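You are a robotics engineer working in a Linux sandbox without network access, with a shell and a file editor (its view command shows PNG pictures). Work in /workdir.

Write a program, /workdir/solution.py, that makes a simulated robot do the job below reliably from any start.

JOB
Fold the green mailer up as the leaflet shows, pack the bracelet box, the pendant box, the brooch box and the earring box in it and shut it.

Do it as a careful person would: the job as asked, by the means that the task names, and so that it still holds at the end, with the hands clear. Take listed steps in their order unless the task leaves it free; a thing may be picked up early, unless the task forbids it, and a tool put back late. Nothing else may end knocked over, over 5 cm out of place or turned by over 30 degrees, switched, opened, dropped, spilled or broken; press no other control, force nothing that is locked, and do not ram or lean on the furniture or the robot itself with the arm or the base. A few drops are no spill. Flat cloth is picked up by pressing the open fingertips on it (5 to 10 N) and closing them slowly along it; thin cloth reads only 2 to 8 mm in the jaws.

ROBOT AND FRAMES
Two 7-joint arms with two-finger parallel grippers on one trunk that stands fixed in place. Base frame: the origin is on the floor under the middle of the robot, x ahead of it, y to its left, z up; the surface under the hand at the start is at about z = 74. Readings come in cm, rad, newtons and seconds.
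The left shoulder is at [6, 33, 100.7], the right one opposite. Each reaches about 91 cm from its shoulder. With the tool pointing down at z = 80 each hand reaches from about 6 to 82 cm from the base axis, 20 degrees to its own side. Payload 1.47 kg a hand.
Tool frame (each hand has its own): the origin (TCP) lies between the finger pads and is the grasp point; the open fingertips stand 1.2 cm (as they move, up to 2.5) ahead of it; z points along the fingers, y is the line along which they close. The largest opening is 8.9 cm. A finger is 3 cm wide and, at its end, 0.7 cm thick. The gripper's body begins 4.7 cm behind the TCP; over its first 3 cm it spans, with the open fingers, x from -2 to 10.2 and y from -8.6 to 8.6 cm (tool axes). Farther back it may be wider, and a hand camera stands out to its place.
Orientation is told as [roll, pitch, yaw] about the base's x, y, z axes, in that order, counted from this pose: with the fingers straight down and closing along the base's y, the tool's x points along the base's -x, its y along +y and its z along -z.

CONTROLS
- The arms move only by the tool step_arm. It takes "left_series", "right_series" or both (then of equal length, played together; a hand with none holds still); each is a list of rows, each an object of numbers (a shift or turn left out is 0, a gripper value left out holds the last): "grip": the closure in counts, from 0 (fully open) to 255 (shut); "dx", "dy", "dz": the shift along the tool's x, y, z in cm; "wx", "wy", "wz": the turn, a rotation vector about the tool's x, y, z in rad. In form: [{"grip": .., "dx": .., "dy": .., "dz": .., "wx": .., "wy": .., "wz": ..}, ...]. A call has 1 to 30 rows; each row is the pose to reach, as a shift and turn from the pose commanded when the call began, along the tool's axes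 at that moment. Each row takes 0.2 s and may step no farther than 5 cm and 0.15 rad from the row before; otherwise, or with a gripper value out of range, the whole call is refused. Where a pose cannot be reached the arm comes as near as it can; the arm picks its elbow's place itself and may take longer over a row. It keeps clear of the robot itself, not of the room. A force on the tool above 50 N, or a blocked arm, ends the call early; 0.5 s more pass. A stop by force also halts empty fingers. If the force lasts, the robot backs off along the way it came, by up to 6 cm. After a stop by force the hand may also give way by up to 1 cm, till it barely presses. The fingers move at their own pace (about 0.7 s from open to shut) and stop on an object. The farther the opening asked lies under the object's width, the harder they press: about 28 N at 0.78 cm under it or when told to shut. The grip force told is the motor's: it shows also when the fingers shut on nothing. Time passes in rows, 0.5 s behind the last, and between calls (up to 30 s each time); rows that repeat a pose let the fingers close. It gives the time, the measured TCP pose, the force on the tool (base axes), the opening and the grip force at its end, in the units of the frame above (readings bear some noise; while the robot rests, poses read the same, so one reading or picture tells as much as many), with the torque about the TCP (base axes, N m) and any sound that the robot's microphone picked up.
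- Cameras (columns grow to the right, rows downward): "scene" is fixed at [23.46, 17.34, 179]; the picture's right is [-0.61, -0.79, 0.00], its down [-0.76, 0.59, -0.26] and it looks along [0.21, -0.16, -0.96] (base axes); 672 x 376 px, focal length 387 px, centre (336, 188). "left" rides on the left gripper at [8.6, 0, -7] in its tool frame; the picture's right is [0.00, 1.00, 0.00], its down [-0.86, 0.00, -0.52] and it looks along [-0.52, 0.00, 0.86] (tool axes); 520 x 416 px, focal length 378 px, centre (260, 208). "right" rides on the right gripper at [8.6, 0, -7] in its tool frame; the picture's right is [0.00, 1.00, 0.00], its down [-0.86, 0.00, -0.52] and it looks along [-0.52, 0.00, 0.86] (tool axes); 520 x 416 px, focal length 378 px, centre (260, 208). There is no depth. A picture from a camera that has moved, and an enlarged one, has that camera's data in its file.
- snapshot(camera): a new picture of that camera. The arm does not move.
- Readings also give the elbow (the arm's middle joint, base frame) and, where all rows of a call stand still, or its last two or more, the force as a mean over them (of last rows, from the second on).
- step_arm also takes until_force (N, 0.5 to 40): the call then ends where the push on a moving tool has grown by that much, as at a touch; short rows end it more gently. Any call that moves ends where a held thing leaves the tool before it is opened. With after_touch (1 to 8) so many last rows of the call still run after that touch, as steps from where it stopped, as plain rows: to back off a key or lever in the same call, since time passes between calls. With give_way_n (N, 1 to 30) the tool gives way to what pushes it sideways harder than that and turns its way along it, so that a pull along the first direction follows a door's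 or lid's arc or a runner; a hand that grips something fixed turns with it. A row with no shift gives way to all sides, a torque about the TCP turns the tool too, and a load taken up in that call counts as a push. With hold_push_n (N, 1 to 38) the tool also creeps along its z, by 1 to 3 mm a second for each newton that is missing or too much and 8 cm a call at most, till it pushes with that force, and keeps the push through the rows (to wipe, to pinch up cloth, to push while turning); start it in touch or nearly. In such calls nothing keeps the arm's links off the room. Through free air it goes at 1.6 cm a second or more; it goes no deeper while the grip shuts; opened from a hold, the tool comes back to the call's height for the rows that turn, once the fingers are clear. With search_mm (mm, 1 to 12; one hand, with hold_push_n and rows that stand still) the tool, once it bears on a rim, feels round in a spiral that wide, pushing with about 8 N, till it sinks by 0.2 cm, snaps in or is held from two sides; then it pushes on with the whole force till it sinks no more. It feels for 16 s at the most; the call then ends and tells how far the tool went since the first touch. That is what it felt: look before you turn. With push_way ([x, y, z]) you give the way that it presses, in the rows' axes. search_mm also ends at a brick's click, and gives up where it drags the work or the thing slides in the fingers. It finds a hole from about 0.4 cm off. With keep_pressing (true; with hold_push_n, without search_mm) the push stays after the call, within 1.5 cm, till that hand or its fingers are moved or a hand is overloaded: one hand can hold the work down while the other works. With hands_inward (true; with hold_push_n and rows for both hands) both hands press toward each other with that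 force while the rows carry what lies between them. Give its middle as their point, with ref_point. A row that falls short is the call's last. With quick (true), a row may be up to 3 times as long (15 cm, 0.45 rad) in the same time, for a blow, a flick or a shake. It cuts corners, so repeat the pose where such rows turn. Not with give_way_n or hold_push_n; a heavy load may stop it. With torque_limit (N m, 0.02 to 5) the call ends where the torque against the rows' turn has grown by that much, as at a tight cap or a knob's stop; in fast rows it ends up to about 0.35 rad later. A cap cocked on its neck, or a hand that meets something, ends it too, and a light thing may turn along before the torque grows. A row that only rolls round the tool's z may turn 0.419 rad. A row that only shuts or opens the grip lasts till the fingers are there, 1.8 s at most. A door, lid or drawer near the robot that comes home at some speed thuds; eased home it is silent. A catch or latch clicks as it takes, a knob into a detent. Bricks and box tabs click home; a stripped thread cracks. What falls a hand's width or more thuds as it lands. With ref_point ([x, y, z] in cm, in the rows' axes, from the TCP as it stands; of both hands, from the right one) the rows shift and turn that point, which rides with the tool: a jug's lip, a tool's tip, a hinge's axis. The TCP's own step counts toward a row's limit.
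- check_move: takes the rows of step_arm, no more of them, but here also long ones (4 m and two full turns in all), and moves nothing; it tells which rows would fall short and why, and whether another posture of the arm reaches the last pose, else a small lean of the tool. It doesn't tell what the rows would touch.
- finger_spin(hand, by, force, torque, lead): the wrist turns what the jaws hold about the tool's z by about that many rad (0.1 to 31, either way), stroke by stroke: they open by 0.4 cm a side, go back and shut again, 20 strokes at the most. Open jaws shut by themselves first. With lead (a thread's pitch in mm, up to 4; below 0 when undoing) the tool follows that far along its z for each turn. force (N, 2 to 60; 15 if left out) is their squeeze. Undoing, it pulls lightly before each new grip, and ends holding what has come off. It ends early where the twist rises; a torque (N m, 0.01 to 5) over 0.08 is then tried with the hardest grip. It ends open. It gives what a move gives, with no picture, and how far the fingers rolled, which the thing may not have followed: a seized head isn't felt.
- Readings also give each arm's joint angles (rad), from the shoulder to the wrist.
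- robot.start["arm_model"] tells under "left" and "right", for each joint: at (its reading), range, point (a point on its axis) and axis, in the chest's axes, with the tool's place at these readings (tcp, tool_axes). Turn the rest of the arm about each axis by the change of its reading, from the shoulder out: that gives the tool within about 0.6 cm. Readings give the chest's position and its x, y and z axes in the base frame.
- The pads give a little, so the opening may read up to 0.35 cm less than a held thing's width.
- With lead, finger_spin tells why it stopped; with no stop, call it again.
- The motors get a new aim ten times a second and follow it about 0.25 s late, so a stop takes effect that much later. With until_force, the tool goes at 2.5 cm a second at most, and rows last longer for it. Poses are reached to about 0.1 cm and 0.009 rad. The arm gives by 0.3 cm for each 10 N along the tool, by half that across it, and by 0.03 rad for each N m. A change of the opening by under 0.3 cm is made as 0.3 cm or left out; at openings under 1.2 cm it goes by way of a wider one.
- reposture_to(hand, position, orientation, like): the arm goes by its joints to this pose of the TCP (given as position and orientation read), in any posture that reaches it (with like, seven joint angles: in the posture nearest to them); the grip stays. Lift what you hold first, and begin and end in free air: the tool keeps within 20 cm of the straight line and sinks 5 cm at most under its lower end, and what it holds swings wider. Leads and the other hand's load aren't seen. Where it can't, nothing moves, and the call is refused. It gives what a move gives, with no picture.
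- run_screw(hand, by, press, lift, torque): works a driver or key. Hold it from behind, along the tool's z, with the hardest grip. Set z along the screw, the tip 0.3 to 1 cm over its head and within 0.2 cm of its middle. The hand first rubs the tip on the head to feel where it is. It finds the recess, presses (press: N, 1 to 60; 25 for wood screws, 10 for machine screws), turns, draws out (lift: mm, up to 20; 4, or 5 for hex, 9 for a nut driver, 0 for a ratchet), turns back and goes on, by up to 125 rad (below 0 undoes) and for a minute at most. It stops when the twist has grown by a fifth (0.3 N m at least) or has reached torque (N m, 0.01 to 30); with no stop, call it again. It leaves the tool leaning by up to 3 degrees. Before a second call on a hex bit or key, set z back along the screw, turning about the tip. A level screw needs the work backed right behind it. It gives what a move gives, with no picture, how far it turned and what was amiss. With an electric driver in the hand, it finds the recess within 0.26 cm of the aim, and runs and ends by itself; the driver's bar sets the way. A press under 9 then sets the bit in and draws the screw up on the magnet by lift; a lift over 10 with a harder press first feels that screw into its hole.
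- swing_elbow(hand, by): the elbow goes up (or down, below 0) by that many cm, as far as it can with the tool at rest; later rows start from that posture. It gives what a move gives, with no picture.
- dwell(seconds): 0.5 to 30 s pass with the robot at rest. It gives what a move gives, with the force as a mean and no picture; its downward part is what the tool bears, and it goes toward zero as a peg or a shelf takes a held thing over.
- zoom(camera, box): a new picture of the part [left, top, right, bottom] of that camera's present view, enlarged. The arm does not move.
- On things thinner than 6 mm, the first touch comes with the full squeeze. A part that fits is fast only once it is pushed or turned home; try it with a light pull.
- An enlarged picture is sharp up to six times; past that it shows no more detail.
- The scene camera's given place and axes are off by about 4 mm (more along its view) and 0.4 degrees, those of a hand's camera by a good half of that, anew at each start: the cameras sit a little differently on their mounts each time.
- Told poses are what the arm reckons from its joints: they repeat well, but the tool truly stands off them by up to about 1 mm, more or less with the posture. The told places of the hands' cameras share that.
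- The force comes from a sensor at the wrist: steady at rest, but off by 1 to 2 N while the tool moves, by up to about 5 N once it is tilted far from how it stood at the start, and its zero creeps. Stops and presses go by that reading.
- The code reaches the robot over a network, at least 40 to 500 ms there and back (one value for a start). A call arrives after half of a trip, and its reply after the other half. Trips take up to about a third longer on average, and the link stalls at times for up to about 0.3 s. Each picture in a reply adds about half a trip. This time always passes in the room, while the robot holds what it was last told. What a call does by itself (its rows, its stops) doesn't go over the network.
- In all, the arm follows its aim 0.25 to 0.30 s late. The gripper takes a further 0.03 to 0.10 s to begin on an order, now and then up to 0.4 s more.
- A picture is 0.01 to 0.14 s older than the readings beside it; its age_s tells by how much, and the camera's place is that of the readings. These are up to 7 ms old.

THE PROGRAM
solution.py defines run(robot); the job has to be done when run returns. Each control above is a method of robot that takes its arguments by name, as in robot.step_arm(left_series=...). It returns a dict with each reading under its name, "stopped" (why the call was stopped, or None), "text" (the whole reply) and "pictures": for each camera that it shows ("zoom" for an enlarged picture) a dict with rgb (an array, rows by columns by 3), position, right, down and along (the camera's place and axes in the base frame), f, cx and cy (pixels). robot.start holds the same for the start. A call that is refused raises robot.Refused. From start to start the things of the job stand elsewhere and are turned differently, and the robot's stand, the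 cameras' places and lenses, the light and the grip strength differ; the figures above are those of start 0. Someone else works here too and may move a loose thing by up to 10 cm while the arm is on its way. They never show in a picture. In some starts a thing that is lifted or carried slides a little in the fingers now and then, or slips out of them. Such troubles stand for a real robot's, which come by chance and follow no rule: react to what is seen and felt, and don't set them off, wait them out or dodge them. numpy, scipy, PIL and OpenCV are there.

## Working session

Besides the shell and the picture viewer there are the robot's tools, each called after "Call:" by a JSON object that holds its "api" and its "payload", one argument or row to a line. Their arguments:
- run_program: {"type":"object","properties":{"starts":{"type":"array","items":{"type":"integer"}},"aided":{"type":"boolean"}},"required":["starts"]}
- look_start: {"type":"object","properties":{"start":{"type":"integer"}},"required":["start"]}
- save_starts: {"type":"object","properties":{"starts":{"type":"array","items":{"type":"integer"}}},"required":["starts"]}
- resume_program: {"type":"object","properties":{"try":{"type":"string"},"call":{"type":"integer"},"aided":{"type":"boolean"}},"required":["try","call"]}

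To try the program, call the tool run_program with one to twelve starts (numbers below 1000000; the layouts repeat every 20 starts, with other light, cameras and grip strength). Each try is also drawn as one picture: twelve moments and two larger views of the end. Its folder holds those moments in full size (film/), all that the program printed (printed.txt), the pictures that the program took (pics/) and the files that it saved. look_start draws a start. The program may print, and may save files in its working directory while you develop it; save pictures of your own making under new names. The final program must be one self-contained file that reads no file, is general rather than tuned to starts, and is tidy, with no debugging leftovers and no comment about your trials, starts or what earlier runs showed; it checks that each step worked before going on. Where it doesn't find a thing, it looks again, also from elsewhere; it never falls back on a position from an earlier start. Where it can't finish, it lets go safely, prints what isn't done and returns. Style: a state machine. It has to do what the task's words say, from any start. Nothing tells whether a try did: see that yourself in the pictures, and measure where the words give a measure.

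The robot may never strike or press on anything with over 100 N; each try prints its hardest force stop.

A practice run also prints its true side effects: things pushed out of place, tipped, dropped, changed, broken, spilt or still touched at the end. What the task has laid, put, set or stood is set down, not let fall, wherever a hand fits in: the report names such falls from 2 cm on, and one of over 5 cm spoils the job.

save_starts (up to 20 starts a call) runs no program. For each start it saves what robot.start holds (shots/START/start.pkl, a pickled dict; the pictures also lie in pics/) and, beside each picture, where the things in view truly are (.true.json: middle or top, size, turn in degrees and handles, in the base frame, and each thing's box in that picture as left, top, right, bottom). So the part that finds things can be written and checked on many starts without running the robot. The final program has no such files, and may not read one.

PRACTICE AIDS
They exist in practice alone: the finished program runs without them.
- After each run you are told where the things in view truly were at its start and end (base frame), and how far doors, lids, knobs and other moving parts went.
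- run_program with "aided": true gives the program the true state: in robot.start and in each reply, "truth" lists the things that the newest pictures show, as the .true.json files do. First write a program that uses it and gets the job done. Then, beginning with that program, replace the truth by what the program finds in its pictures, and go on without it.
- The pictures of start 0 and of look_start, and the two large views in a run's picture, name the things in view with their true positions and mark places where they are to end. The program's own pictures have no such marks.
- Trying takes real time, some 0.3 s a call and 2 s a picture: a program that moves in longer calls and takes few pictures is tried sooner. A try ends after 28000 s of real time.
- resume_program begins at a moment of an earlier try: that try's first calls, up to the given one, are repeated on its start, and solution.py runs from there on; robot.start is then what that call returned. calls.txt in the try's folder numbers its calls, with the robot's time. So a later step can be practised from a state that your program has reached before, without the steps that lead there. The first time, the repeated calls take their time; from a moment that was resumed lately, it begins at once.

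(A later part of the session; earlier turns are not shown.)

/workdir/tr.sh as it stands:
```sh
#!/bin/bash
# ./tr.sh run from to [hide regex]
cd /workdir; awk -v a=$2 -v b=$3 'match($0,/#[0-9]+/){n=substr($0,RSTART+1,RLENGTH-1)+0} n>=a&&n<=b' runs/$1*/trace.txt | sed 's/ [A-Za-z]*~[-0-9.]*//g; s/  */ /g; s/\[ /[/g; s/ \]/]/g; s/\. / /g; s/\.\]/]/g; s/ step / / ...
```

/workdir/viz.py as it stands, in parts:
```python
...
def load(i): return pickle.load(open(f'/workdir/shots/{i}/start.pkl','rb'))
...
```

```bash
cd /workdir; ./tr.sh 068 276 294 'Ro|Lw' | grep -v 'MOVED\|repo\|truth' | sed 's/|[^]]*\] -*[0-9]*//' | cut -c1-150; python3 - <<'E'
import json
for t in json.load(open('/workdir/shots/4/pics/000_scene.true.json'))['things']+json.load(open('/workdir/shots/4/pics/000_left.true.json'))['things']:
    if 'left inner' in t['name'] or 'left wall top' in t['name']: print(t)
E
ls runs/068*/film
```

```text
 #276 l 2 [-0.46 12.17 5.45] F [-0.2 0.8 -0.4] w8.89  fr=83.1 ba=83.7 Lfe=79.4 Lbe=80.2 Lo=46.0 Lt=51.4 Li=60.3 Rfe=89.8 Rbe=89.8
 #277 l 9 [-0.57 6.06 7.04] F [-0.5 2.5 -1.1] w8.89  fr=83.1 ba=83.7 Lfe=88.9 Lbe=89.0 Lo=86.9 Lt=51.4 Li=60.2 Rfe=90.2 Rbe=90.2
 #278 r 20 [0.46 -9.4 0.86] F [-7.2 -2.1 19.9] w0.31 hold_=20  fr=91.1 ba=91.7 Lfe=89.4 Lbe=89.4 Lo=87.5 Lt=51.2 Li=60.2 Rfe=90.8 Rbe=90.8
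 #279 l 10 [-0.33 8.67 0.99] F [-0.9 -0.3 -0.1] w2.73  fr=91.7 ba=91.7 Lfe=89.8 Lbe=89.8 Lo=90.3 Lt=65.2 Li=99.3 Rfe=91.9 Rbe=91.7
 #280 l 7 [2.52 9.22 2.49] F [-1.8 1.1 0.2] w1.52  fr=91.7 ba=91.7 Lfe=89.7 Lbe=89.7 Lo=90.2 Lt=66.8 Li=106.6 Rfe=89.7 Rbe=90.3
 #281 l 10 [2.53 9.18 2.3] F [-3.6 5.8 14] w1.56 hold_=14  fr=91.7 ba=91.7 Lfe=89.6 Lbe=89.6 Lo=90.1 Lt=67.9 Li=105.0 Rfe=89.7 Rbe=90.2
 #282 l 5 [2.52 9.39 2.27] F [-2.2 3.7 12.5] w1.05 hold_=14  fr=91.7 ba=91.7 Lfe=89.6 Lbe=89.6 Lo=90.0 Lt=68.2 Li=111.8 Rfe=89.6 Rbe=90.2
 #283 l 1 [2.52 9.39 2.27] F [-2.2 4.4 14.1] w1.05  fr=91.7 ba=91.7 Lfe=89.6 Lbe=89.6 Lo=90.0 Lt=68.3 Li=111.7 Rfe=89.6 Rbe=90.2
 #284 l 6 [2.51 9.38 2.23] F [-7.2 9.8 30.5] w1.05 hold_=30  fr=91.7 ba=91.7 Lfe=89.6 Lbe=89.6 Lo=90.0 Lt=68.8 Li=111.2 Rfe=89.8 Rbe=90.3
 #285 l 1 [2.49 9.37 2.16] F [-7 9.5 27.1] w1.40  fr=91.7 ba=91.7 Lfe=89.6 Lbe=89.6 Lo=89.9 Lt=69.4 Li=109.3 Rfe=89.7 Rbe=90.3
 #286 l 6 [2.52 9.4 2.19] F [-5.7 8.2 23.9] w1.40 hold_=24  fr=91.7 ba=91.7 Lfe=89.5 Lbe=89.5 Lo=89.9 Lt=69.6 Li=109.1 Rfe=89.7 Rbe=90.3
 #287 l 1 [2.48 9.46 2.3] F [-0.6 0.1 -0.3] w2.73  fr=91.7 ba=91.7 Lfe=89.5 Lbe=89.5 Lo=89.4 Lt=69.7 Li=99.3 Rfe=89.9 Rbe=90.4
 #288 l 4 [2.31 9.38 7.99] F [-0.2 0.9 -0.5] w2.69  fr=91.7 ba=91.7 li=-1.7 Lfe=89.5 Lbe=89.5 Lo=89.2 Lt=69.7 Li=96.4 Rfe=89.9 Rbe=90.4
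 #289 l 6 [1.58 9.37 26.06] F [-0.4 0.8 -0.6] w8.89  fr=91.5 ba=91.5 Rfe=89.9 Rbe=90.3
 #291 r 1 [0.73 -9.24 0.4] F [1.1 1.3 10.3] w3.20  fr=85.4 ba=89.1 Lbe=85.9 Rfe=85.7 Rbe=86.7
 #292 r 4 [0.42 -9.38 7.76] F [-0.8 0.6 0.4] w3.08  fr=84.2 ba=85.2 Rfe=76.4 Rbe=73.4
 #293 r 6 [0.23 -9.47 25.73] F [-1 0.3 0.4] w8.85  fr=84.2 ba=85.2 Rfe=76.4 Rbe=73.4
LEFT_WALL #294 t634
 seen [44.6 -12.2 -2.2] L0.95 err [-0 -0.1 -0.2] ba 84(85) fr 85(84) Lo 52 Lt 56 Li 61 Ro 21(26)
 marks 1.2
{'name': 'green mailer left inner wall', 'centre': [34.0, 11.6, 74.1], 'handles': [[34.3, 13.7, 74.1]], 'moves': 'turns', 'axis': [0.99, -0.14, 0.0], 'pivot': [33.6, 8.7, 74.1], 'now': 0.0, 'shut_open': [90.0, 0.0], 'box': [246, 183, 280, 224]}
{'name': 'green mailer left wall top', 'centre': [33.5, 8.4, 74.1], 'moves': 'turns', 'axis': [0.99, -0.14, 0.0], 'pivot': [33.5, 8.0, 74.1], 'now': 0.0, 'shut_open': [90.0, 0.0], 'box': [265, 188, 282, 225]}
{'name': 'green mailer left inner wall', 'centre': [34.0, 11.6, 74.1], 'handles': [[34.3, 13.7, 74.1]], 'moves': 'turns', 'axis': [0.99, -0.14, 0.0], 'pivot': [33.6, 8.7, 74.1], 'now': 0.0, 'shut_open': [90.0, 0.0]}
{'name': 'green mailer left wall top', 'centre': [33.5, 8.4, 74.1], 'moves': 'turns', 'axis': [0.99, -0.14, 0.0], 'pivot': [33.5, 8.0, 74.1], 'now': 0.0, 'shut_open': [90.0, 0.0]}
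00_553s.png
01_559s.png
02_559s.png
03_570s.png
04_601s.png
05_634s.png
06_634s.png
07_635s.png
08_645s.png
09_680s.png
10_680s.png
11_710s.png
```

```bash
cd /workdir && wc -l src/*.py && cat src/p4_fold.py
```

```text
     1 src/arms_saved.py
   122 src/dev.py
    13 src/e1.py
    22 src/e2.py
    41 src/e3.py
    17 src/e4.py
    14 src/e5.py
     8 src/e6.py
     2 src/e7.py
     5 src/e8.py
    23 src/e9.py
   111 src/lib0.py
   447 src/p1_geometry.py
   204 src/p2_rig.py
   355 src/p3_sight.py
   381 src/p4_fold.py
   105 src/p5_lid.py
   190 src/p6_pack.py
   243 src/p7_job.py
  2304 total


# ----------------------------------------------------------------------------- folding

def tilted(back=0.0, left=0.0, roll=0.0):
    """A turn of the upright hand: rolled about itself, its top leaning to the left and toward the lid."""
    return rot_y(back) @ rot_x(-left) @ rot_z(roll)


def span(first, last, pitch):
    return np.linspace(first, last, math.ceil(abs(last - first) / pitch) + 1)


SIDES_AND_ROLLS = [(side, roll * side) for roll in (-1, 1) for side in (1, -1)]


class Folder:
    """The moves that fold the mailer. self.mailer tells where it is believed to lie."""

    def __init__(self, rig, sight):
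        self.rig, self.sight, self.mailer, self.roll = rig, sight, None, 1

    def local(self, hand, feature):
        return self.mailer.local(self.rig.pose(hand).point(feature))

    def shift(self, hand, *shifts, step=2.0):
        """Moves a hand from where it truly is by shifts in the mailer's frame."""
        self.rig.sync(hand)
        places = np.cumsum(shifts, axis=0) @ self.mailer.axes.T
        self.rig.go(hand, *[self.rig.aims[hand].moved(p) for p in places], step=step)
        self.rig.sync(hand)

    def come_first(self, hand, pose, gap):
        """Brings a hand over the mailer while nothing holds that, and looks whether it is still there."""
        self.rig.come(hand, pose, gap)
        self.sight.confirm(self.mailer, hand)

    def hold_down(self, hand, pose, force, gap=4.0):
        """Presses the mailer onto the table and keeps it so."""
        self.come_first(hand, pose, gap)
        self.rig.go(hand, pose.moved(UP * 2), pose.moved(UP * 0.6), step=1.5)
        self.rig.push(hand, force, -UP, keep_pressing=True)

    def let_up(self, hand):
        self.shift(hand, UP * 1.5, step=0.5)
        self.rig.retire(hand)

    def pinch(self, hand, what, least=0.15, most=0.8):
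        self.rig.grip(hand, SHUT)
        if not least < self.rig.width(hand) < most:
            raise Trouble(f"the fingers read {self.rig.width(hand):.2f} cm on {what}")

    def draw_to(self, hand, goal):
        """Slides the mailer, which the hand grips, to another place."""
        pose, turn = self.rig.aims[hand], goal.axes @ self.mailer.axes.T
        self.rig.go(hand, Pose(goal.world(self.mailer.local(pose.p)), turn @ pose.axes, pose.grip), step=1.5, turn=0.07)
        self.mailer = self.mailer.placed(*goal.origin[:2], goal.yaw)

    # The back crease is broken in from the front: the base is swung up while the back wall is held flat.

    def swung(self, side, angle, radius, lean, grip=OPEN, finger=1, off=0.0):
        """The lifting hand at the front wall while the base is swung up by an angle."""
        place = (WALL_X - radius * cos(angle) + off * sin(angle), 3.5 * side, radius * sin(angle) + off * cos(angle))
        return self.mailer.pose(place, tilted(-lean, 0, 90 * self.roll), grip, pad_edge(grip, finger * self.roll))

    def carrying(self, mailer, side, base=0.0, wall=70.0):
        """The hand that holds the front wall, with the base swung up by an angle."""
        hinge = vec(WALL_X - 2 * WALL_X * cos(base), 3.5 * side, 0.15 + 0.3 * cos(base) + 2 * WALL_X * sin(base))
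        return mailer.pose(hinge + 2.7 * vec(-cos(wall), 0, sin(wall)), tilted(wall - 90, 0, 90 * self.roll), SHUT)

    def swing_paths(self, option, goal):
        side, self.roll = option
        hold = self.mailer.pose((8.4, side, 0.6), tilted(0, -47 * side, 180), SHUT)
        rows = ((0, 18, 3.5), (36, 17, 3.5), (0, 17, 20), (70, 14, 20), (80, 14, 10))
        carry = [self.carrying(self.mailer, side), self.carrying(goal, side), self.carrying(goal, side, wall=58)]
        return {HAND[-side]: [hold], HAND[side]: [self.swung(side, *row) for row in rows] + carry}

    def lift_edge(self, hand, first, last, force):
        """Takes the front edge up along its arc by the friction of a pad that is pushed against it."""
        outward, angles = -self.mailer.axes[:, 0], span(first, last, 32)
        for start, end in zip(angles, angles[1:]):
            pose, middle = self.rig.aims[hand], (start + end) / 2
            arc = [pose.moved(17.2 * (outward * (cos(a) - cos(start)) + UP * (sin(a) - sin(start))))
                   for a in span(start, end, 2.2)[1:]]
            self.rig.push(hand, force, -outward * cos(middle) - UP * sin(middle), arc)

    def lift_base(self, side):
        """Lifts the front edge far enough to leave it standing off the table."""
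        rig, hand, inward = self.rig, HAND[side], self.mailer.axes[:, 0]
        rig.come(hand, self.swung(side, 0, 17.9, 3.5), 0.7)
        rig.go(hand, self.swung(side, 0, 17.9, 3.5, off=-0.08), step=0.3)
        rig.push(hand, 10, inward, rows=10)
        miss = self.local(hand, pad_edge(OPEN, self.roll))[0] + 11.52
        if abs(miss) > 0.8:
            raise Trouble("the finger has missed the mailer's front edge")
        self.mailer = self.mailer.shifted(miss, 0)
        self.lift_edge(hand, 0, 32, 10)
        self.shift(hand, vec(-5, 0, 0))

    def scoop_front_wall(self, side):
        """Takes the raised edge on a pad, swings the base up and grips the front wall."""
        rig, hand, inward = self.rig, HAND[side], self.mailer.axes[:, 0]
        rig.go(hand, self.swung(side, 22, 21, 20), self.swung(side, 0, 18, 20, off=2.5))
        rig.go(hand, self.swung(side, 0, 17.8, 20, off=0.2), step=0.6)
        rig.push(hand, 4, inward, rows=12)
        self.lift_edge(hand, 7, 47, 4)
        rig.go(hand, self.swung(side, 55, 14.8, 20), self.swung(side, 63, 14.3, 20), self.swung(side, 70, 14, 20), step=1.2)
        rig.go(hand, *[self.swung(side, 70, 14, 20, grip) for grip in (50, 100, 150, 200, 230, SHUT)])
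        self.pinch(hand, "the front wall")

    def lay_and_square(self, side, goal):
        """Lays the base down again, draws the mailer to its working place and lets go."""
        rig, hand = self.rig, HAND[side]
        rig.go(hand, *[self.carrying(self.mailer, side, a) for a in span(52, 0, 7)])
        rig.go(hand, *[self.carrying(self.mailer.towards(goal, t), side) for t in span(0, 1, 0.07)])
        self.mailer = self.mailer.towards(goal, 1)
        rig.go(hand, self.carrying(goal, side, wall=58))
        rig.go(hand, *[goal.pose((-7.3 - 0.5 * k, 3.5 * side, 2.6 - 0.3 * k), tilted(-32, 0, 90 * self.roll), grip,
                                 pad_edge(grip, self.roll)) for k, grip in enumerate((230, 190, 150, 110, 70))])
        self.shift(hand, vec(-2.5, 0, -0.3), vec(-0.5, 0, 4))
        rig.retire(hand)

    def break_back_crease(self, goal):
        rig = self.rig
        option = rig.choose(SIDES_AND_ROLLS, lambda o: self.swing_paths(o, goal))
        side = option[0]
        self.hold_down(HAND[-side], self.swing_paths(option, goal)[HAND[-side]][0], 28)
        self.lift_base(side)
        self.scoop_front_wall(side)
        rig.go(HAND[side], *[self.swung(side, a, 14, 90 - a, SHUT, 0, 0.15) for a in (74, 78, 82, 76, 70)],
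               *[self.carrying(self.mailer, side, a) for a in (64, 58)])
        self.let_up(HAND[-side])
        self.lay_and_square(side, goal)

    # A crease springs back by about 60 degrees, so the long walls are folded that far past upright.

    def on_wall(self, end, y, angle, radius, back, left=0.0):
        """The shut hand with an edge of its tip on the outside of the front (-1) or back (1) wall."""
        place = (end * (WALL_X + radius * cos(angle) + 0.15 * sin(angle)), y, 0.15 + radius * sin(angle) - 0.15 * cos(angle))
        return self.mailer.pose(place, tilted(back, left, 90 * self.roll), SHUT, self.pressing_edge(end))

    def pressing_edge(self, end):
        return vec(0, end * self.roll * 0.7, tip_ahead(SHUT))

    def press_wall(self, hand, end, y, back, angle):
        """Presses a wall that is folded far over on, until its measured angle is the one asked."""
        rig, aim, reached = self.rig, 133.0, 133.0
        for _ in range(7):
            aim += min(10.0, angle - reached + 0.5)
            rig.go(hand, self.on_wall(end, y, aim, 5.1, back), step=0.3)
            x, _, z = self.local(hand, self.pressing_edge(end))
            reached = math.degrees(math.atan2(z - 0.15, end * x - WALL_X)) - 1.5
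            if reached > angle - 0.7 or np.linalg.norm(rig.force(hand)) > 34:
                break
        rig.go(hand, *[self.on_wall(end, y, a, 5.1, back) for a in span(aim, 130, 5)])

    def on_flap(self, side):
        return self.mailer.pose((0, 17.4 * side, CARD + 0.3), tilted(0, 14 * side, -90 * side), 20)

    def rock_onto_base(self):
        """Tips a mailer that has come to rest on its lid back onto its base."""
        side = self.rig.choose((-1, 1), lambda s: {HAND[s]: [self.on_flap(s)]})
        self.hold_down(HAND[side], self.on_flap(side), 10, 7)
        self.mailer = self.mailer.folded({"base": 0.0})
        self.let_up(HAND[side])

    def back_wall_path(self, option):
        """From behind the tuck flap's edge up and over, then down the lid to the back wall."""
        side, self.roll, lean = option

        def at(angle, radius):
            back, left = np.interp(angle, (60, 130), (-8, 8)), np.interp(angle, (50, 100), (lean * side, 0))
            return self.on_wall(1, -2.0 * side, angle, radius, back, left).moved(UP * np.interp(angle, (25, 60, 68), (-2.3, -1.3, 0)))
        start = min(self.mailer.folds["back"], 60)
        path = [at(start, 23.8).moved(UP * -1.3)]
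        path += [at(a, np.interp(a, (60, 68, 90), (22.2, 20.6, 19.5))) for a in span(start + 5, 133, 6)]
        return path + [at(133, r) for r in (15, 10, 5.1)]

    def raise_back_wall(self, angle):
        rig = self.rig
        option = rig.choose([(*o, lean) for lean in (0, 20, 38) for o in SIDES_AND_ROLLS],
                            lambda o: {HAND[-o[0]]: [self.on_flap(-o[0])], HAND[o[0]]: self.back_wall_path(o)[::3]})
        side, hand, path = option[0], HAND[option[0]], self.back_wall_path(option)
        self.hold_down(HAND[-side], self.on_flap(-side), 36)
        rig.come(hand, path[0])
        rig.go(hand, path[0], step=1.5)
        rig.go(hand, *path[1:-3])
        rig.go(hand, *path[-3:], step=2.5)
        self.press_wall(hand, 1, -2.0 * side, 8, angle)
        rig.go(hand, *path[:-16:-1])
        rig.retire(hand)
        self.let_up(HAND[-side])

    def near_holder(self, side):
        """Where the front wall is pushed: as near the holding hand as the camera allows, lest the mailer spin."""
        return -side * (6.8 if self.roll == -side else 3.5)

    def front_wall_path(self, option):
        side, self.roll = option

        def at(angle, radius=5.1):
            return self.on_wall(-1, self.near_holder(side), angle, radius, np.interp(angle, (40, 110), (-32, -18)))
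        return [at(10, 8.5)] + [at(a) for a in span(14, 133, 8)]

    def raise_front_wall(self, angle):
        rig = self.rig
        option = rig.choose(SIDES_AND_ROLLS,
                            lambda o: {HAND[-o[0]]: [self.on_flap(-o[0])], HAND[o[0]]: self.front_wall_path(o)[::4]})
        side, hand, path = option[0], HAND[option[0]], self.front_wall_path(option)
        self.hold_down(HAND[-side], self.on_flap(-side), 36)
        rig.come(hand, path[0])
        rig.go(hand, *path, step=1.5)
        self.press_wall(hand, -1, self.near_holder(side), -18, angle)
        rig.go(hand, *path[:-9:-1])
        self.shift(hand, vec(-1.5, 0, 0))
        rig.retire(hand)
        self.let_up(HAND[-side])

    def on_front_wall(self, mailer, option, z, width):
        (side, roll), lean = option, self.mailer.folds["front"] - 90
        return mailer.pose((-WALL_X + z * sin(lean), 3.5 * side, z), tilted(lean, 0, 90 * roll), grip_for(width))

    def slide_to(self, goal):
        """Draws the mailer to another place by its upright front wall."""
        rig = self.rig
        option = rig.choose(SIDES_AND_ROLLS, lambda o: {HAND[o[0]]: [self.on_front_wall(m, o, 4, 4) for m in (self.mailer, goal)]})
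        hand = HAND[option[0]]
        self.come_first(hand, self.on_front_wall(self.mailer, option, 8, 4), 1)
        rig.go(hand, *[self.on_front_wall(self.mailer, option, 4, width) for width in (4, 2, 1)], step=1.5)
        self.pinch(hand, "the front wall")
        self.draw_to(hand, goal)
        rig.grip(hand, grip_for(3))
        rig.go(hand, self.on_front_wall(goal, option, 8, 3), step=1.5)
        rig.retire(hand)

    # The ears are pushed at their feet, where the push does not bend the wall that they hang on.

    def on_base(self, side):
        """The shut hand of one side with its tip on the base."""
        return self.mailer.pose((-0.7, 3.0 * side, CARD + 0.25), tilted(-4, 14 * side), SHUT)

    def ear_path(self, end, side):
        def at(a):
            radius = np.interp(a, (30, 90), (4.2, 4.8)) if a <= 90 else 1.9 / sin(a)
            x = WALL_X - radius * sin(a) + 0.15 * cos(a) + (1.45 if a <= 90 else -1.45)
            y = 9.49 + radius * cos(a) + 0.15 * sin(a) + 0.33
            back = np.interp(a, (60, 140), (0, -12)) if end > 0 else 0
            return self.mailer.pose((end * x, side * y, 1.15 - back / 40), tilted(back, 50 * side), SHUT)
        outward = self.mailer.axes[:, 1] * side
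        return [at(-65).moved(outward * 5), at(-65)] + [at(a) for a in (*span(-48, 90, 14), *span(110, 150, 10))]

    def fold_ears(self, side):
        rig, hand, outward = self.rig, HAND[side], self.mailer.axes[:, 1] * side
        hold, paths = self.on_base(-side), [self.ear_path(end, side) for end in (-1, 1)]
        rig.choose([0], lambda _: {HAND[-side]: [hold], hand: paths[0][::5] + paths[1][::5]})
        self.hold_down(HAND[-side], hold, 30, 8)
        rig.come(hand, paths[0][0])
        for path in paths:
            rig.go(hand, path[0].moved(UP * 2), *path[:13], step=1.5)
            rig.go(hand, *path[13:], step=1.0)
            rig.go(hand, path[12], path[12].moved(outward * 8 + UP * 2), step=2.0)
        rig.retire(hand)
        self.let_up(HAND[-side])

    # A side flap is lifted, stood up and rolled over by the inner finger; the outer finger then backs the wall.

    def at_flap(self, side, y, z, lean, width=8.9, back=0.0, finger=1, x=-0.3):
        """The hand at a side flap, placed by the pad of its outer (1) or inner (-1) finger."""
        grip = grip_for(width)
        return self.mailer.pose((x, y * side, z), tilted(back, lean * side), grip, pad_edge(grip, finger * side))

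    def raising_path(self, side):
        """From under the flap's edge to the top of the upright outer wall."""
        path = [self.at_flap(side, y, z, 25, x=0) for y, z in ((21.3, 0.5), (21.1, 1.6), (20.5, 2.7), (19.5, 3.7), (18.2, 4.8))]
        return path + [self.at_flap(side, WALL_Y + r * cos(a), 0.15 + r * sin(a), 25, 8.9, -a / 11) for a, r in
                       ((40, 9.0), (52, 8.5), (62, 8.1), (72, 7.8), (81, 7.5), (89, 7.25))]

    def rolling_path(self, side):
        """The outer finger pushes the flap over; the inner one then takes its place and curls it down."""
        over = ((9.2, 7.3, 25, 8.9), (8.3, 7.2, 23, 8.2), (7.4, 7.0, 21, 6.5), (6.6, 6.8, 19, 4.5), (5.8, 6.9, 16, 2.5),
                (5.8, 6.9, 16, 0), (5.6, 6.9, -5, 0))
        down = ((84, 3.8, 15, 6.0), (86, 3.8, 15, 4.7), (96, 3.8, 12, 4.6), (111, 3.8, 8, 4.4), (127, 4.1, 3, 4.1),
                (142, 4.7, 0, 3.7), (151, 5.4, 0, 3.4), (158, 5.8, 0, 3.0))
        return ([self.at_flap(side, *row, -8) for row in over] + [self.at_flap(side, 5.5, 7.0, -5, w, -8, -1) for w in (2, 4, 6)]
                + [self.at_flap(side, 9.3 - r * sin(a), 6.3 + r * cos(a), lean, w, -8, -1) for a, r, lean, w in down])

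    def side_paths(self, side):
        """The raising and the rolling path; both are shorter for a flap that was rolled and has sprung out again."""
        folds = self.mailer.folds
        if folds["top", side] + folds["inner", side] < 60:
            return self.raising_path(side), self.rolling_path(side)
        if folds["outer", side] < 25:
            raise Trouble("the rolled flap lies too low to be taken up")
        start = min(folds["outer", side] - 14, 60)
        arc = [(start, 6.0), (start, 6.0)] + [(a, 5.0) for a in span(start, 88, 9)]
        return ([self.at_flap(side, WALL_Y + r * cos(a), 0.15 + r * sin(a), 25, 8.9, -a / 11) for a, r in arc],
                self.rolling_path(side)[11:])

    def on_side_wall(self, side, y, z, width, x=-0.3):
        return self.mailer.pose((x, side * y, z), tilted(-8), grip_for(width))

    def on_ridge(self, side, y, z, width):
        """Leaning so far that the gripper's body bears on the wall's ridge while the fingers hold its foot."""
        return self.mailer.pose((2.5, side * y, z), tilted(-37), grip_for(width))

    def pinch_ears(self, side):
        """Takes both ears of one side by their tips; pressed down, they draw the long walls upright."""
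        rig, hand = self.rig, HAND[side]
        self.come_first(hand, self.on_side_wall(side, 9.6, 7.5, 3.6, 0), 1)
        rig.go(hand, *[self.on_side_wall(side, y, 1.55, w, 0.25) for y, w in ((9.6, 3.6), (9.6, 2.4), (9.5, 1.2), (9.45, 0))], step=1.5)
        self.pinch(hand, "the ears")

    def let_go_side(self, side, width):
        self.rig.grip(HAND[side], grip_for(width))
        self.shift(HAND[side], UP * 8)
        self.rig.retire(HAND[side])

    def raise_flap(self, side, path):
        """If the flap lies flat, the hand on the far side lifts the mailer, so that a pad gets under its edge."""
        rig, hand, outward = self.rig, HAND[side], self.mailer.axes[:, 1] * side
        if self.mailer.folds["outer", side] < 15:
            rig.come(hand, path[0].moved(outward * 2), 1.0)
            rig.move({hand: [path[0].moved(outward * 2)], HAND[-side]: [rig.aims[HAND[-side]].moved(UP * 1.9)]}, step=0.5)
            rig.go(hand, path[0], step=0.7)
            rig.shift(HAND[-side], UP * -1.9, step=0.6)
        else:
            rig.come(hand, path[1].moved(outward * 1.5))
            rig.go(hand, path[1].moved(outward * 1.5), step=1.5)
        rig.go(hand, *path[1:], step=1.0)

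    def roll_side(self, side, path):
        """Rolls the flap down inside, squeezes the double wall and presses its tabs home; True if they click."""
        rig, hand = self.rig, HAND[side]
        rig.go(hand, *path, step=1.0)
        rig.go(hand, self.on_side_wall(side, 8.95, 1.0, 2.2), self.on_ridge(side, 9.2, 2.4, 1.7), step=0.8, turn=0.09)
        rig.push(hand, 14, -UP, rows=10)
        clicked = rig.heard("click")
        rig.push(hand, 14, -UP, [rig.aims[hand].moved(self.mailer.axes[:, 1] * side * 0.3).with_grip(SHUT)] * 5)
        clicked |= rig.heard("click")
        self.pinch(hand, "the side wall", 0.6, 1.4)
        rig.push(hand, 30, -UP, rows=6)
        clicked |= rig.heard("click")
        rig.go(hand, rig.aims[hand].with_grip(grip_for(1.6)))
        clicked |= rig.heard("click")
        rig.push(hand, 24, -UP, rows=6)
        clicked |= rig.heard("click")
        rig.grip(hand, grip_for(3))
        self.shift(hand, UP * 7)
        rig.retire(hand)
        return clicked

    def loosen_flap(self, side):
        """Stands a flap up and lets it sink back; once the other side is finished, the ears would hold it flat."""
        rig, hand = self.rig, HAND[side]
        rig.choose([0], lambda _: {HAND[-side]: [self.on_side_wall(-side, 10, 2, 0)], hand: self.raising_path(side)[::3]})
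        self.pinch_ears(-side)
        self.raise_flap(side, self.raising_path(side))
        rig.go(hand, *self.raising_path(side)[:3:-1])
        self.shift(hand, vec(0, 2 * side, 0), UP * 8)
        rig.retire(hand)
        self.let_go_side(-side, 3.6)

    def fold_side(self, side, goal):
        """The far hand takes its ears or its finished wall, draws the mailer to a place and holds it there."""
        rig, holder, finished = self.rig, HAND[-side], self.mailer.folds["top", -side] > 70
        hold = self.on_side_wall(-side, 10, 2, 0)
        rig.choose([0], lambda _: {holder: [hold, hold.moved(goal.origin - self.mailer.origin)]})
        if finished:
            self.come_first(holder, self.on_side_wall(-side, 9.5, 7.6, 4), 1)
            rig.go(holder, *[self.on_side_wall(-side, 9.5, 2.6, width) for width in (4, 2)], step=1.5)
            self.pinch(holder, "the side wall", 0.6, 1.4)
        else:
            self.pinch_ears(-side)
        self.draw_to(holder, goal)
        raising, rolling = self.side_paths(side)
        rig.choose([0], lambda _: {HAND[side]: raising[::3] + rolling[::4]})
        self.raise_flap(side, raising)
        rig.push(holder, 15 if finished else 20, -UP, rows=8 if finished else 20, keep_pressing=True)
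        clicked = self.roll_side(side, rolling)
        self.let_go_side(-side, 3.4)
        return clicked
```

```bash
cd /workdir && cat src/p7_job.py && cat mk.sh lg.sh tr.sh
```

```text
# ----------------------------------------------------------------------------- the job

class State(enum.Enum):
    SURVEY = "find the mailer and the boxes"
    CLEAR = "clear the room for folding"
    BREAK_IN = "break in the long creases"
    BACK_WALL = "raise the back wall"
    FRONT_WALL = "raise the front wall"
    EARS = "fold the ears in"
    LOOSEN = "raise the side flaps"
    LEFT_WALL = "roll the left wall down"
    RIGHT_WALL = "roll the right wall down"
    PACK = "pack the boxes"
    LID_FLAPS = "fold the tuck flap and the wings"
    SHUT = "shut the lid"
    DONE = "done"


TURNS_ALLOWED = collections.defaultdict(lambda: 8, {State.CLEAR: 16, State.PACK: 24, State.LID_FLAPS: 10})
TROUBLES_IN_A_ROW = 4
LONG_WALLS = [("back",), ("front",)]


def flap(side):
    return tuple((part, side) for part in ("outer", "top", "inner"))


class Job:
    """The state machine. A state looks at what is there; it passes on if its work is done, else it acts and looks again."""

    def __init__(self, robot):
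        self.robot, self.rig = robot, Rig(robot)
        self.sight = Sight(self.rig)
        self.folder, self.packer = Folder(self.rig, self.sight), Packer(self.rig, self.sight)
        self.turns, self.done = collections.Counter(), set()
        self.overfold = {"back": None, "front": None}
        self.flat_place = self.bench = None

    def run(self, state=State.SURVEY):
        troubles = 0
        while state is not State.DONE and self.turns[state] < TURNS_ALLOWED[state] and troubles < TROUBLES_IN_A_ROW:
            self.turns[state] += 1
            try:
                self.let_go()
                state, troubles = getattr(self, state.name.lower())(), 0
            except (Trouble, self.robot.Refused) as trouble:
                print(f"Trying to {state.value}: {trouble}.")
                self.sight.latest.clear()
                troubles += 1
        if state is not State.DONE:
            for _ in range(3):
                with contextlib.suppress(Trouble, self.robot.Refused):
                    self.let_go()
            print("Not done:", "; ".join(s.value for s in list(State)[list(State).index(state):-1]) + ".")

    def let_go(self):
        """Frees both hands, the one that holds the mailer down last."""
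        self.rig.planned = {}
        if self.packer.holder:
            self.packer.put_back(self.folder.mailer)
        for hand in sorted(HANDS, key=lambda hand: hand != self.rig.moved_last):
            self.rig.withdraw(hand)

    def look(self, groups, from_above=False):
        """Measures the mailer's place and some creases; gives the angles of all."""
        self.folder.mailer = self.sight.find_mailer(self.folder.mailer, groups, from_above)
        return self.folder.mailer.folds

    def look_at_lid(self):
        return self.look([("lid",), ("tuck",), (("wing", 1),), (("wing", -1),)], from_above=True)

    def look_at_walls(self):
        """Ears that are folded in do not show against the card, so each is taken for that until it is seen."""
        self.assume(dict.fromkeys(EARS, 75.0))
        return self.look(LONG_WALLS + [(ear,) for ear in EARS])

    def assume(self, folds):
        """Notes the angles of creases that the cameras cannot measure."""
        self.folder.mailer = self.folder.mailer.folded(folds)

    def off_bench(self):
        mailer = self.folder.mailer
        return np.linalg.norm(mailer.origin - self.bench.origin) > 2.5 or abs(mailer.yaw) > 6

    def box(self, name):
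        self.packer.boxes[name] = self.packer.boxes[name] or self.sight.find_box(name)
        return self.packer.boxes[name]

    def spots(self, box, kept_clear, near):
        """Some places on the table with room for a box and the fingers, the nearest to a point first."""
        table, radius = self.sight.table, np.linalg.norm(box.size) / 2
        others = table.under([other for other in self.packer.boxes.values() if other and other.name != box.name], 0)
        reach = np.minimum(*[np.linalg.norm(table.cells - arm.points[1, :2], axis=2) for arm in self.rig.arms.values()])
        fitting = (table.room(table.free & ~others) > radius + 2) & (table.room(~kept_clear) > radius + 0.5) & (reach < 68)
        costs = np.linalg.norm(table.cells - near, axis=2) + 1.5 * np.abs(reach - np.clip(reach, 34, 56))
        spots = []
        for spot in table.cells[fitting][np.argsort(costs[fitting])]:
            if len(spots) < 5 and all(np.linalg.norm(spot - other) > 7 for other in spots):
                spots.append(spot)
        return spots

    def survey(self):
        self.folder.mailer, self.packer.boxes = self.sight.survey(1 + self.turns[State.SURVEY])
        near, far = self.sight.table.free_stretch(14)
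        self.flat_place = Mailer(max(near + 9, min(max(44, near + 13), far - 31)), 0, 0)
        self.bench = Mailer(max(44, near + 8), 0, 0)
        return State.CLEAR

    def folding_room(self):
        """The cells that the flat mailer and the low parts of the hands will sweep."""
        table, blank = self.sight.table, self.folder.mailer
        sweep = [a.towards(b, t) for a, b in ((blank, self.flat_place), (self.flat_place, self.bench)) for t in span(0, 1, 0.1)]
        fields = [place.world([(x, y, 0) for x, y in mirrored([(near, half), (far, half)])]) for place, near, far, half in
                  ((blank, -16, 0, 7), (self.flat_place, -18, 0, 7), (self.bench, -14, 14, 28))]
        return table.under(sweep, 1.0) | table.cover(fields)

    def clear(self):
        self.look([])
        room = self.folding_room()
        for box in [self.box(name) for name in BOX_SIZES]:
            if (self.sight.table.under([box], 0) & room).any():
                self.packer.shift_box(box, self.spots(box, room, box.origin[:2]), self.folder.mailer)
                return State.CLEAR
        return State.BREAK_IN

    def break_in(self):
        folds = self.look([("front",), ("back",), ("base", "back"), ("front",)])
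        if folds["base"] > 10:
            self.folder.rock_onto_base()
            return State.BREAK_IN
        self.assume({"base": 0.0})
        if folds["back"] > 15 and folds["front"] > 12:
            return State.BACK_WALL
        self.folder.break_back_crease(self.flat_place)
        return State.BREAK_IN

    def next_overfold(self, wall):
        """How far to fold a long wall over: by as much more as it stands short of upright. None if it will do."""
        angle, last = self.look_at_walls()[wall], self.overfold[wall]
        if angle > 79.5:
            return None
        self.overfold[wall] = 150.5 if last is None or angle < 60 else min(162.0, last + (83 - angle) / 2)
        return self.overfold[wall]

    def back_wall(self):
        angle = self.next_overfold("back")
        if angle is None:
            return State.FRONT_WALL
        self.folder.raise_back_wall(angle)
        return State.BACK_WALL

    def front_wall(self):
        angle = self.next_overfold("front")
        if angle is None:
            return State.EARS
        self.folder.raise_front_wall(angle)
        return State.FRONT_WALL

    def ears(self):
        folds = self.look_at_walls()
        if self.off_bench():
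            self.folder.slide_to(self.bench)
            return State.EARS
        for side in (1, -1):
            if ("ears", side) not in self.done or min(folds["front ear", side], folds["back ear", side]) < 15:
                self.folder.fold_ears(side)
                self.done.add(("ears", side))
                return State.EARS
        self.assume(dict.fromkeys(EARS, 75.0))
        return State.LOOSEN

    def loosen(self):
        if self.look([*LONG_WALLS, flap(-1)[:1], flap(-1)[1:]])["outer", -1] > 15:
            return State.LEFT_WALL
        if self.off_bench():
            self.folder.slide_to(self.bench)
        else:
            self.folder.loosen_flap(-1)
        return State.LOOSEN

    def side_wall(self, side, place):
        """True if the wall of one side is locked: it stands, and has clicked or has been pressed twice."""
        folds = self.look([*LONG_WALLS, flap(side), flap(side)[:1], flap(side)[1:], flap(-side)[:1]])
        if self.turns["locking", side] >= 2 and folds["outer", side] > 80:
            self.assume(dict.fromkeys([*flap(side), ("front ear", side), ("back ear", side)], 90.0))
            return True
        self.turns["locking", side] += 2 if self.folder.fold_side(side, place) else 1
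        self.assume(dict.fromkeys(flap(side), 90.0))
        return False

    def left_wall(self):
        return State.RIGHT_WALL if self.side_wall(1, self.bench.shifted(0, -12)) else State.LEFT_WALL

    def right_wall(self):
        return State.PACK if self.side_wall(-1, self.bench) else State.RIGHT_WALL

    def pack(self):
        self.look([("lid",)])
        mailer, name = self.folder.mailer, next(name for name in SLOTS if name not in self.done)
        if self.packer.boxes[name] is None and self.sight.in_tray(name, mailer):
            self.done.add(name)
            return State.LID_FLAPS if self.done >= set(SLOTS) else State.PACK
        if self.off_bench():
            self.folder.slide_to(self.bench)
        elif not self.packer.pack_box(self.box(name), mailer, 0.3 + 0.7 * self.turns[name]):
            box = self.box(name)
            self.turns[name] += 1
            near = mailer.world((-2, math.copysign(24, box.origin[1]), 0))[:2]
            self.packer.shift_box(box, self.spots(box, self.sight.table.under([mailer, box], 4), near), mailer)
        return State.PACK

    def lid_flaps(self):
        folds = self.look_at_lid()
        side = next((side for side in (-1, 1) if folds["wing", side] < 80), None)
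        if self.off_bench():
            self.folder.slide_to(self.bench)
        elif folds["tuck"] < 27:
            self.folder.break_tuck(-1)
            self.assume({"tuck": 58.0})
        elif side:
            self.folder.fold_wing(side)
        else:
            return State.SHUT
        return State.LID_FLAPS

    def shut(self):
        lid = self.look([("lid",), ("tuck",)])["lid"]
        if lid > 80 and "lid" in self.done:
            return State.DONE
        if lid < 30:
            self.folder.swing_lid(1)
        else:
            self.folder.come_onto_lid(1)
        self.assume({"lid": 90.0, "tuck": 90.0, ("wing", 1): 90.0, ("wing", -1): 90.0})
        self.folder.press_lid(1)
        self.done.add("lid")
        return State.SHUT


def run(robot):
    Job(robot).run()
#!/bin/bash
# ./mk.sh [final] | ./mk.sh [stop=STATE] [resume=RUN:CALL] [keep]
cd /workdir; cat src/p[1-7]_*.py > solution.py
if [ "$1" != final ]; then cat src/dev.py >> solution.py
python3 - "$@" <<'P' >> solution.py
import sys,pickle,glob,base64,zlib
for a in sys.argv[1:]:
    k,_,v=a.partition('=')
    if k=='stop': print('STOP_AT=%r'%v)
    if k=='keep': print('KEEP=True')
    if k=='add': print(open(v).read())
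    if k=='resume':
        r,n=v.split(':'); s=pickle.load(open(glob.glob('runs/%s*/states.pkl'%r)[0],'rb'))[int(n)]
        print('RESUME=pickle.loads(zlib.decompress(base64.b64decode(%r)))'%base64.b64encode(zlib.compress(pickle.dumps(s))).decode())
P
fi
python3 -c "import ast;ast.parse(open('solution.py').read())"; python3 -m pyflakes solution.py 2>/dev/null | head
#!/bin/bash
# ./lg.sh [run prefix] : compact logs
cd /workdir; p=${1:-$(ls runs|tail -1|cut -c1-3)}
for d in runs/$p*; do echo "== $d"; sed -E 's/np.float64//g; s/  */ /g; s/\[ /[/g; s/ \]/]/g; s/\. / /g; s/\.\]/]/g; s/ err \[-?0(\.[0-2])? -?0(\.[0-2])? -?0(\.[0-9])?\]//; s/ t[0-9]+$//; s/ [LR][fb]e (-[0-9]+|[0-2]|6[89]|7[0-9])(\(-?[0-9]+\))?//g; s/ seen//; s/ L0\.(9[0-9]|8[89])//; s/ heard://; s/Trouble//' $d/log.txt | awk '/^[A-Z]/{printf "\n"} {printf "%s",$0}'; echo; done
#!/bin/bash
# ./tr.sh run from to [hide regex]
cd /workdir; awk -v a=$2 -v b=$3 'match($0,/#[0-9]+/){n=substr($0,RSTART+1,RLENGTH-1)+0} n>=a&&n<=b' runs/$1*/trace.txt | sed 's/ [A-Za-z]*~[-0-9.]*//g; s/  */ /g; s/\[ /[/g; s/ \]/]/g; s/\. / /g; s/\.\]/]/g; s/ step / /' | if [ -n "$4" ]; then sed -E "s/ ($4)=[-0-9.]*//g"; else cat; fi
```

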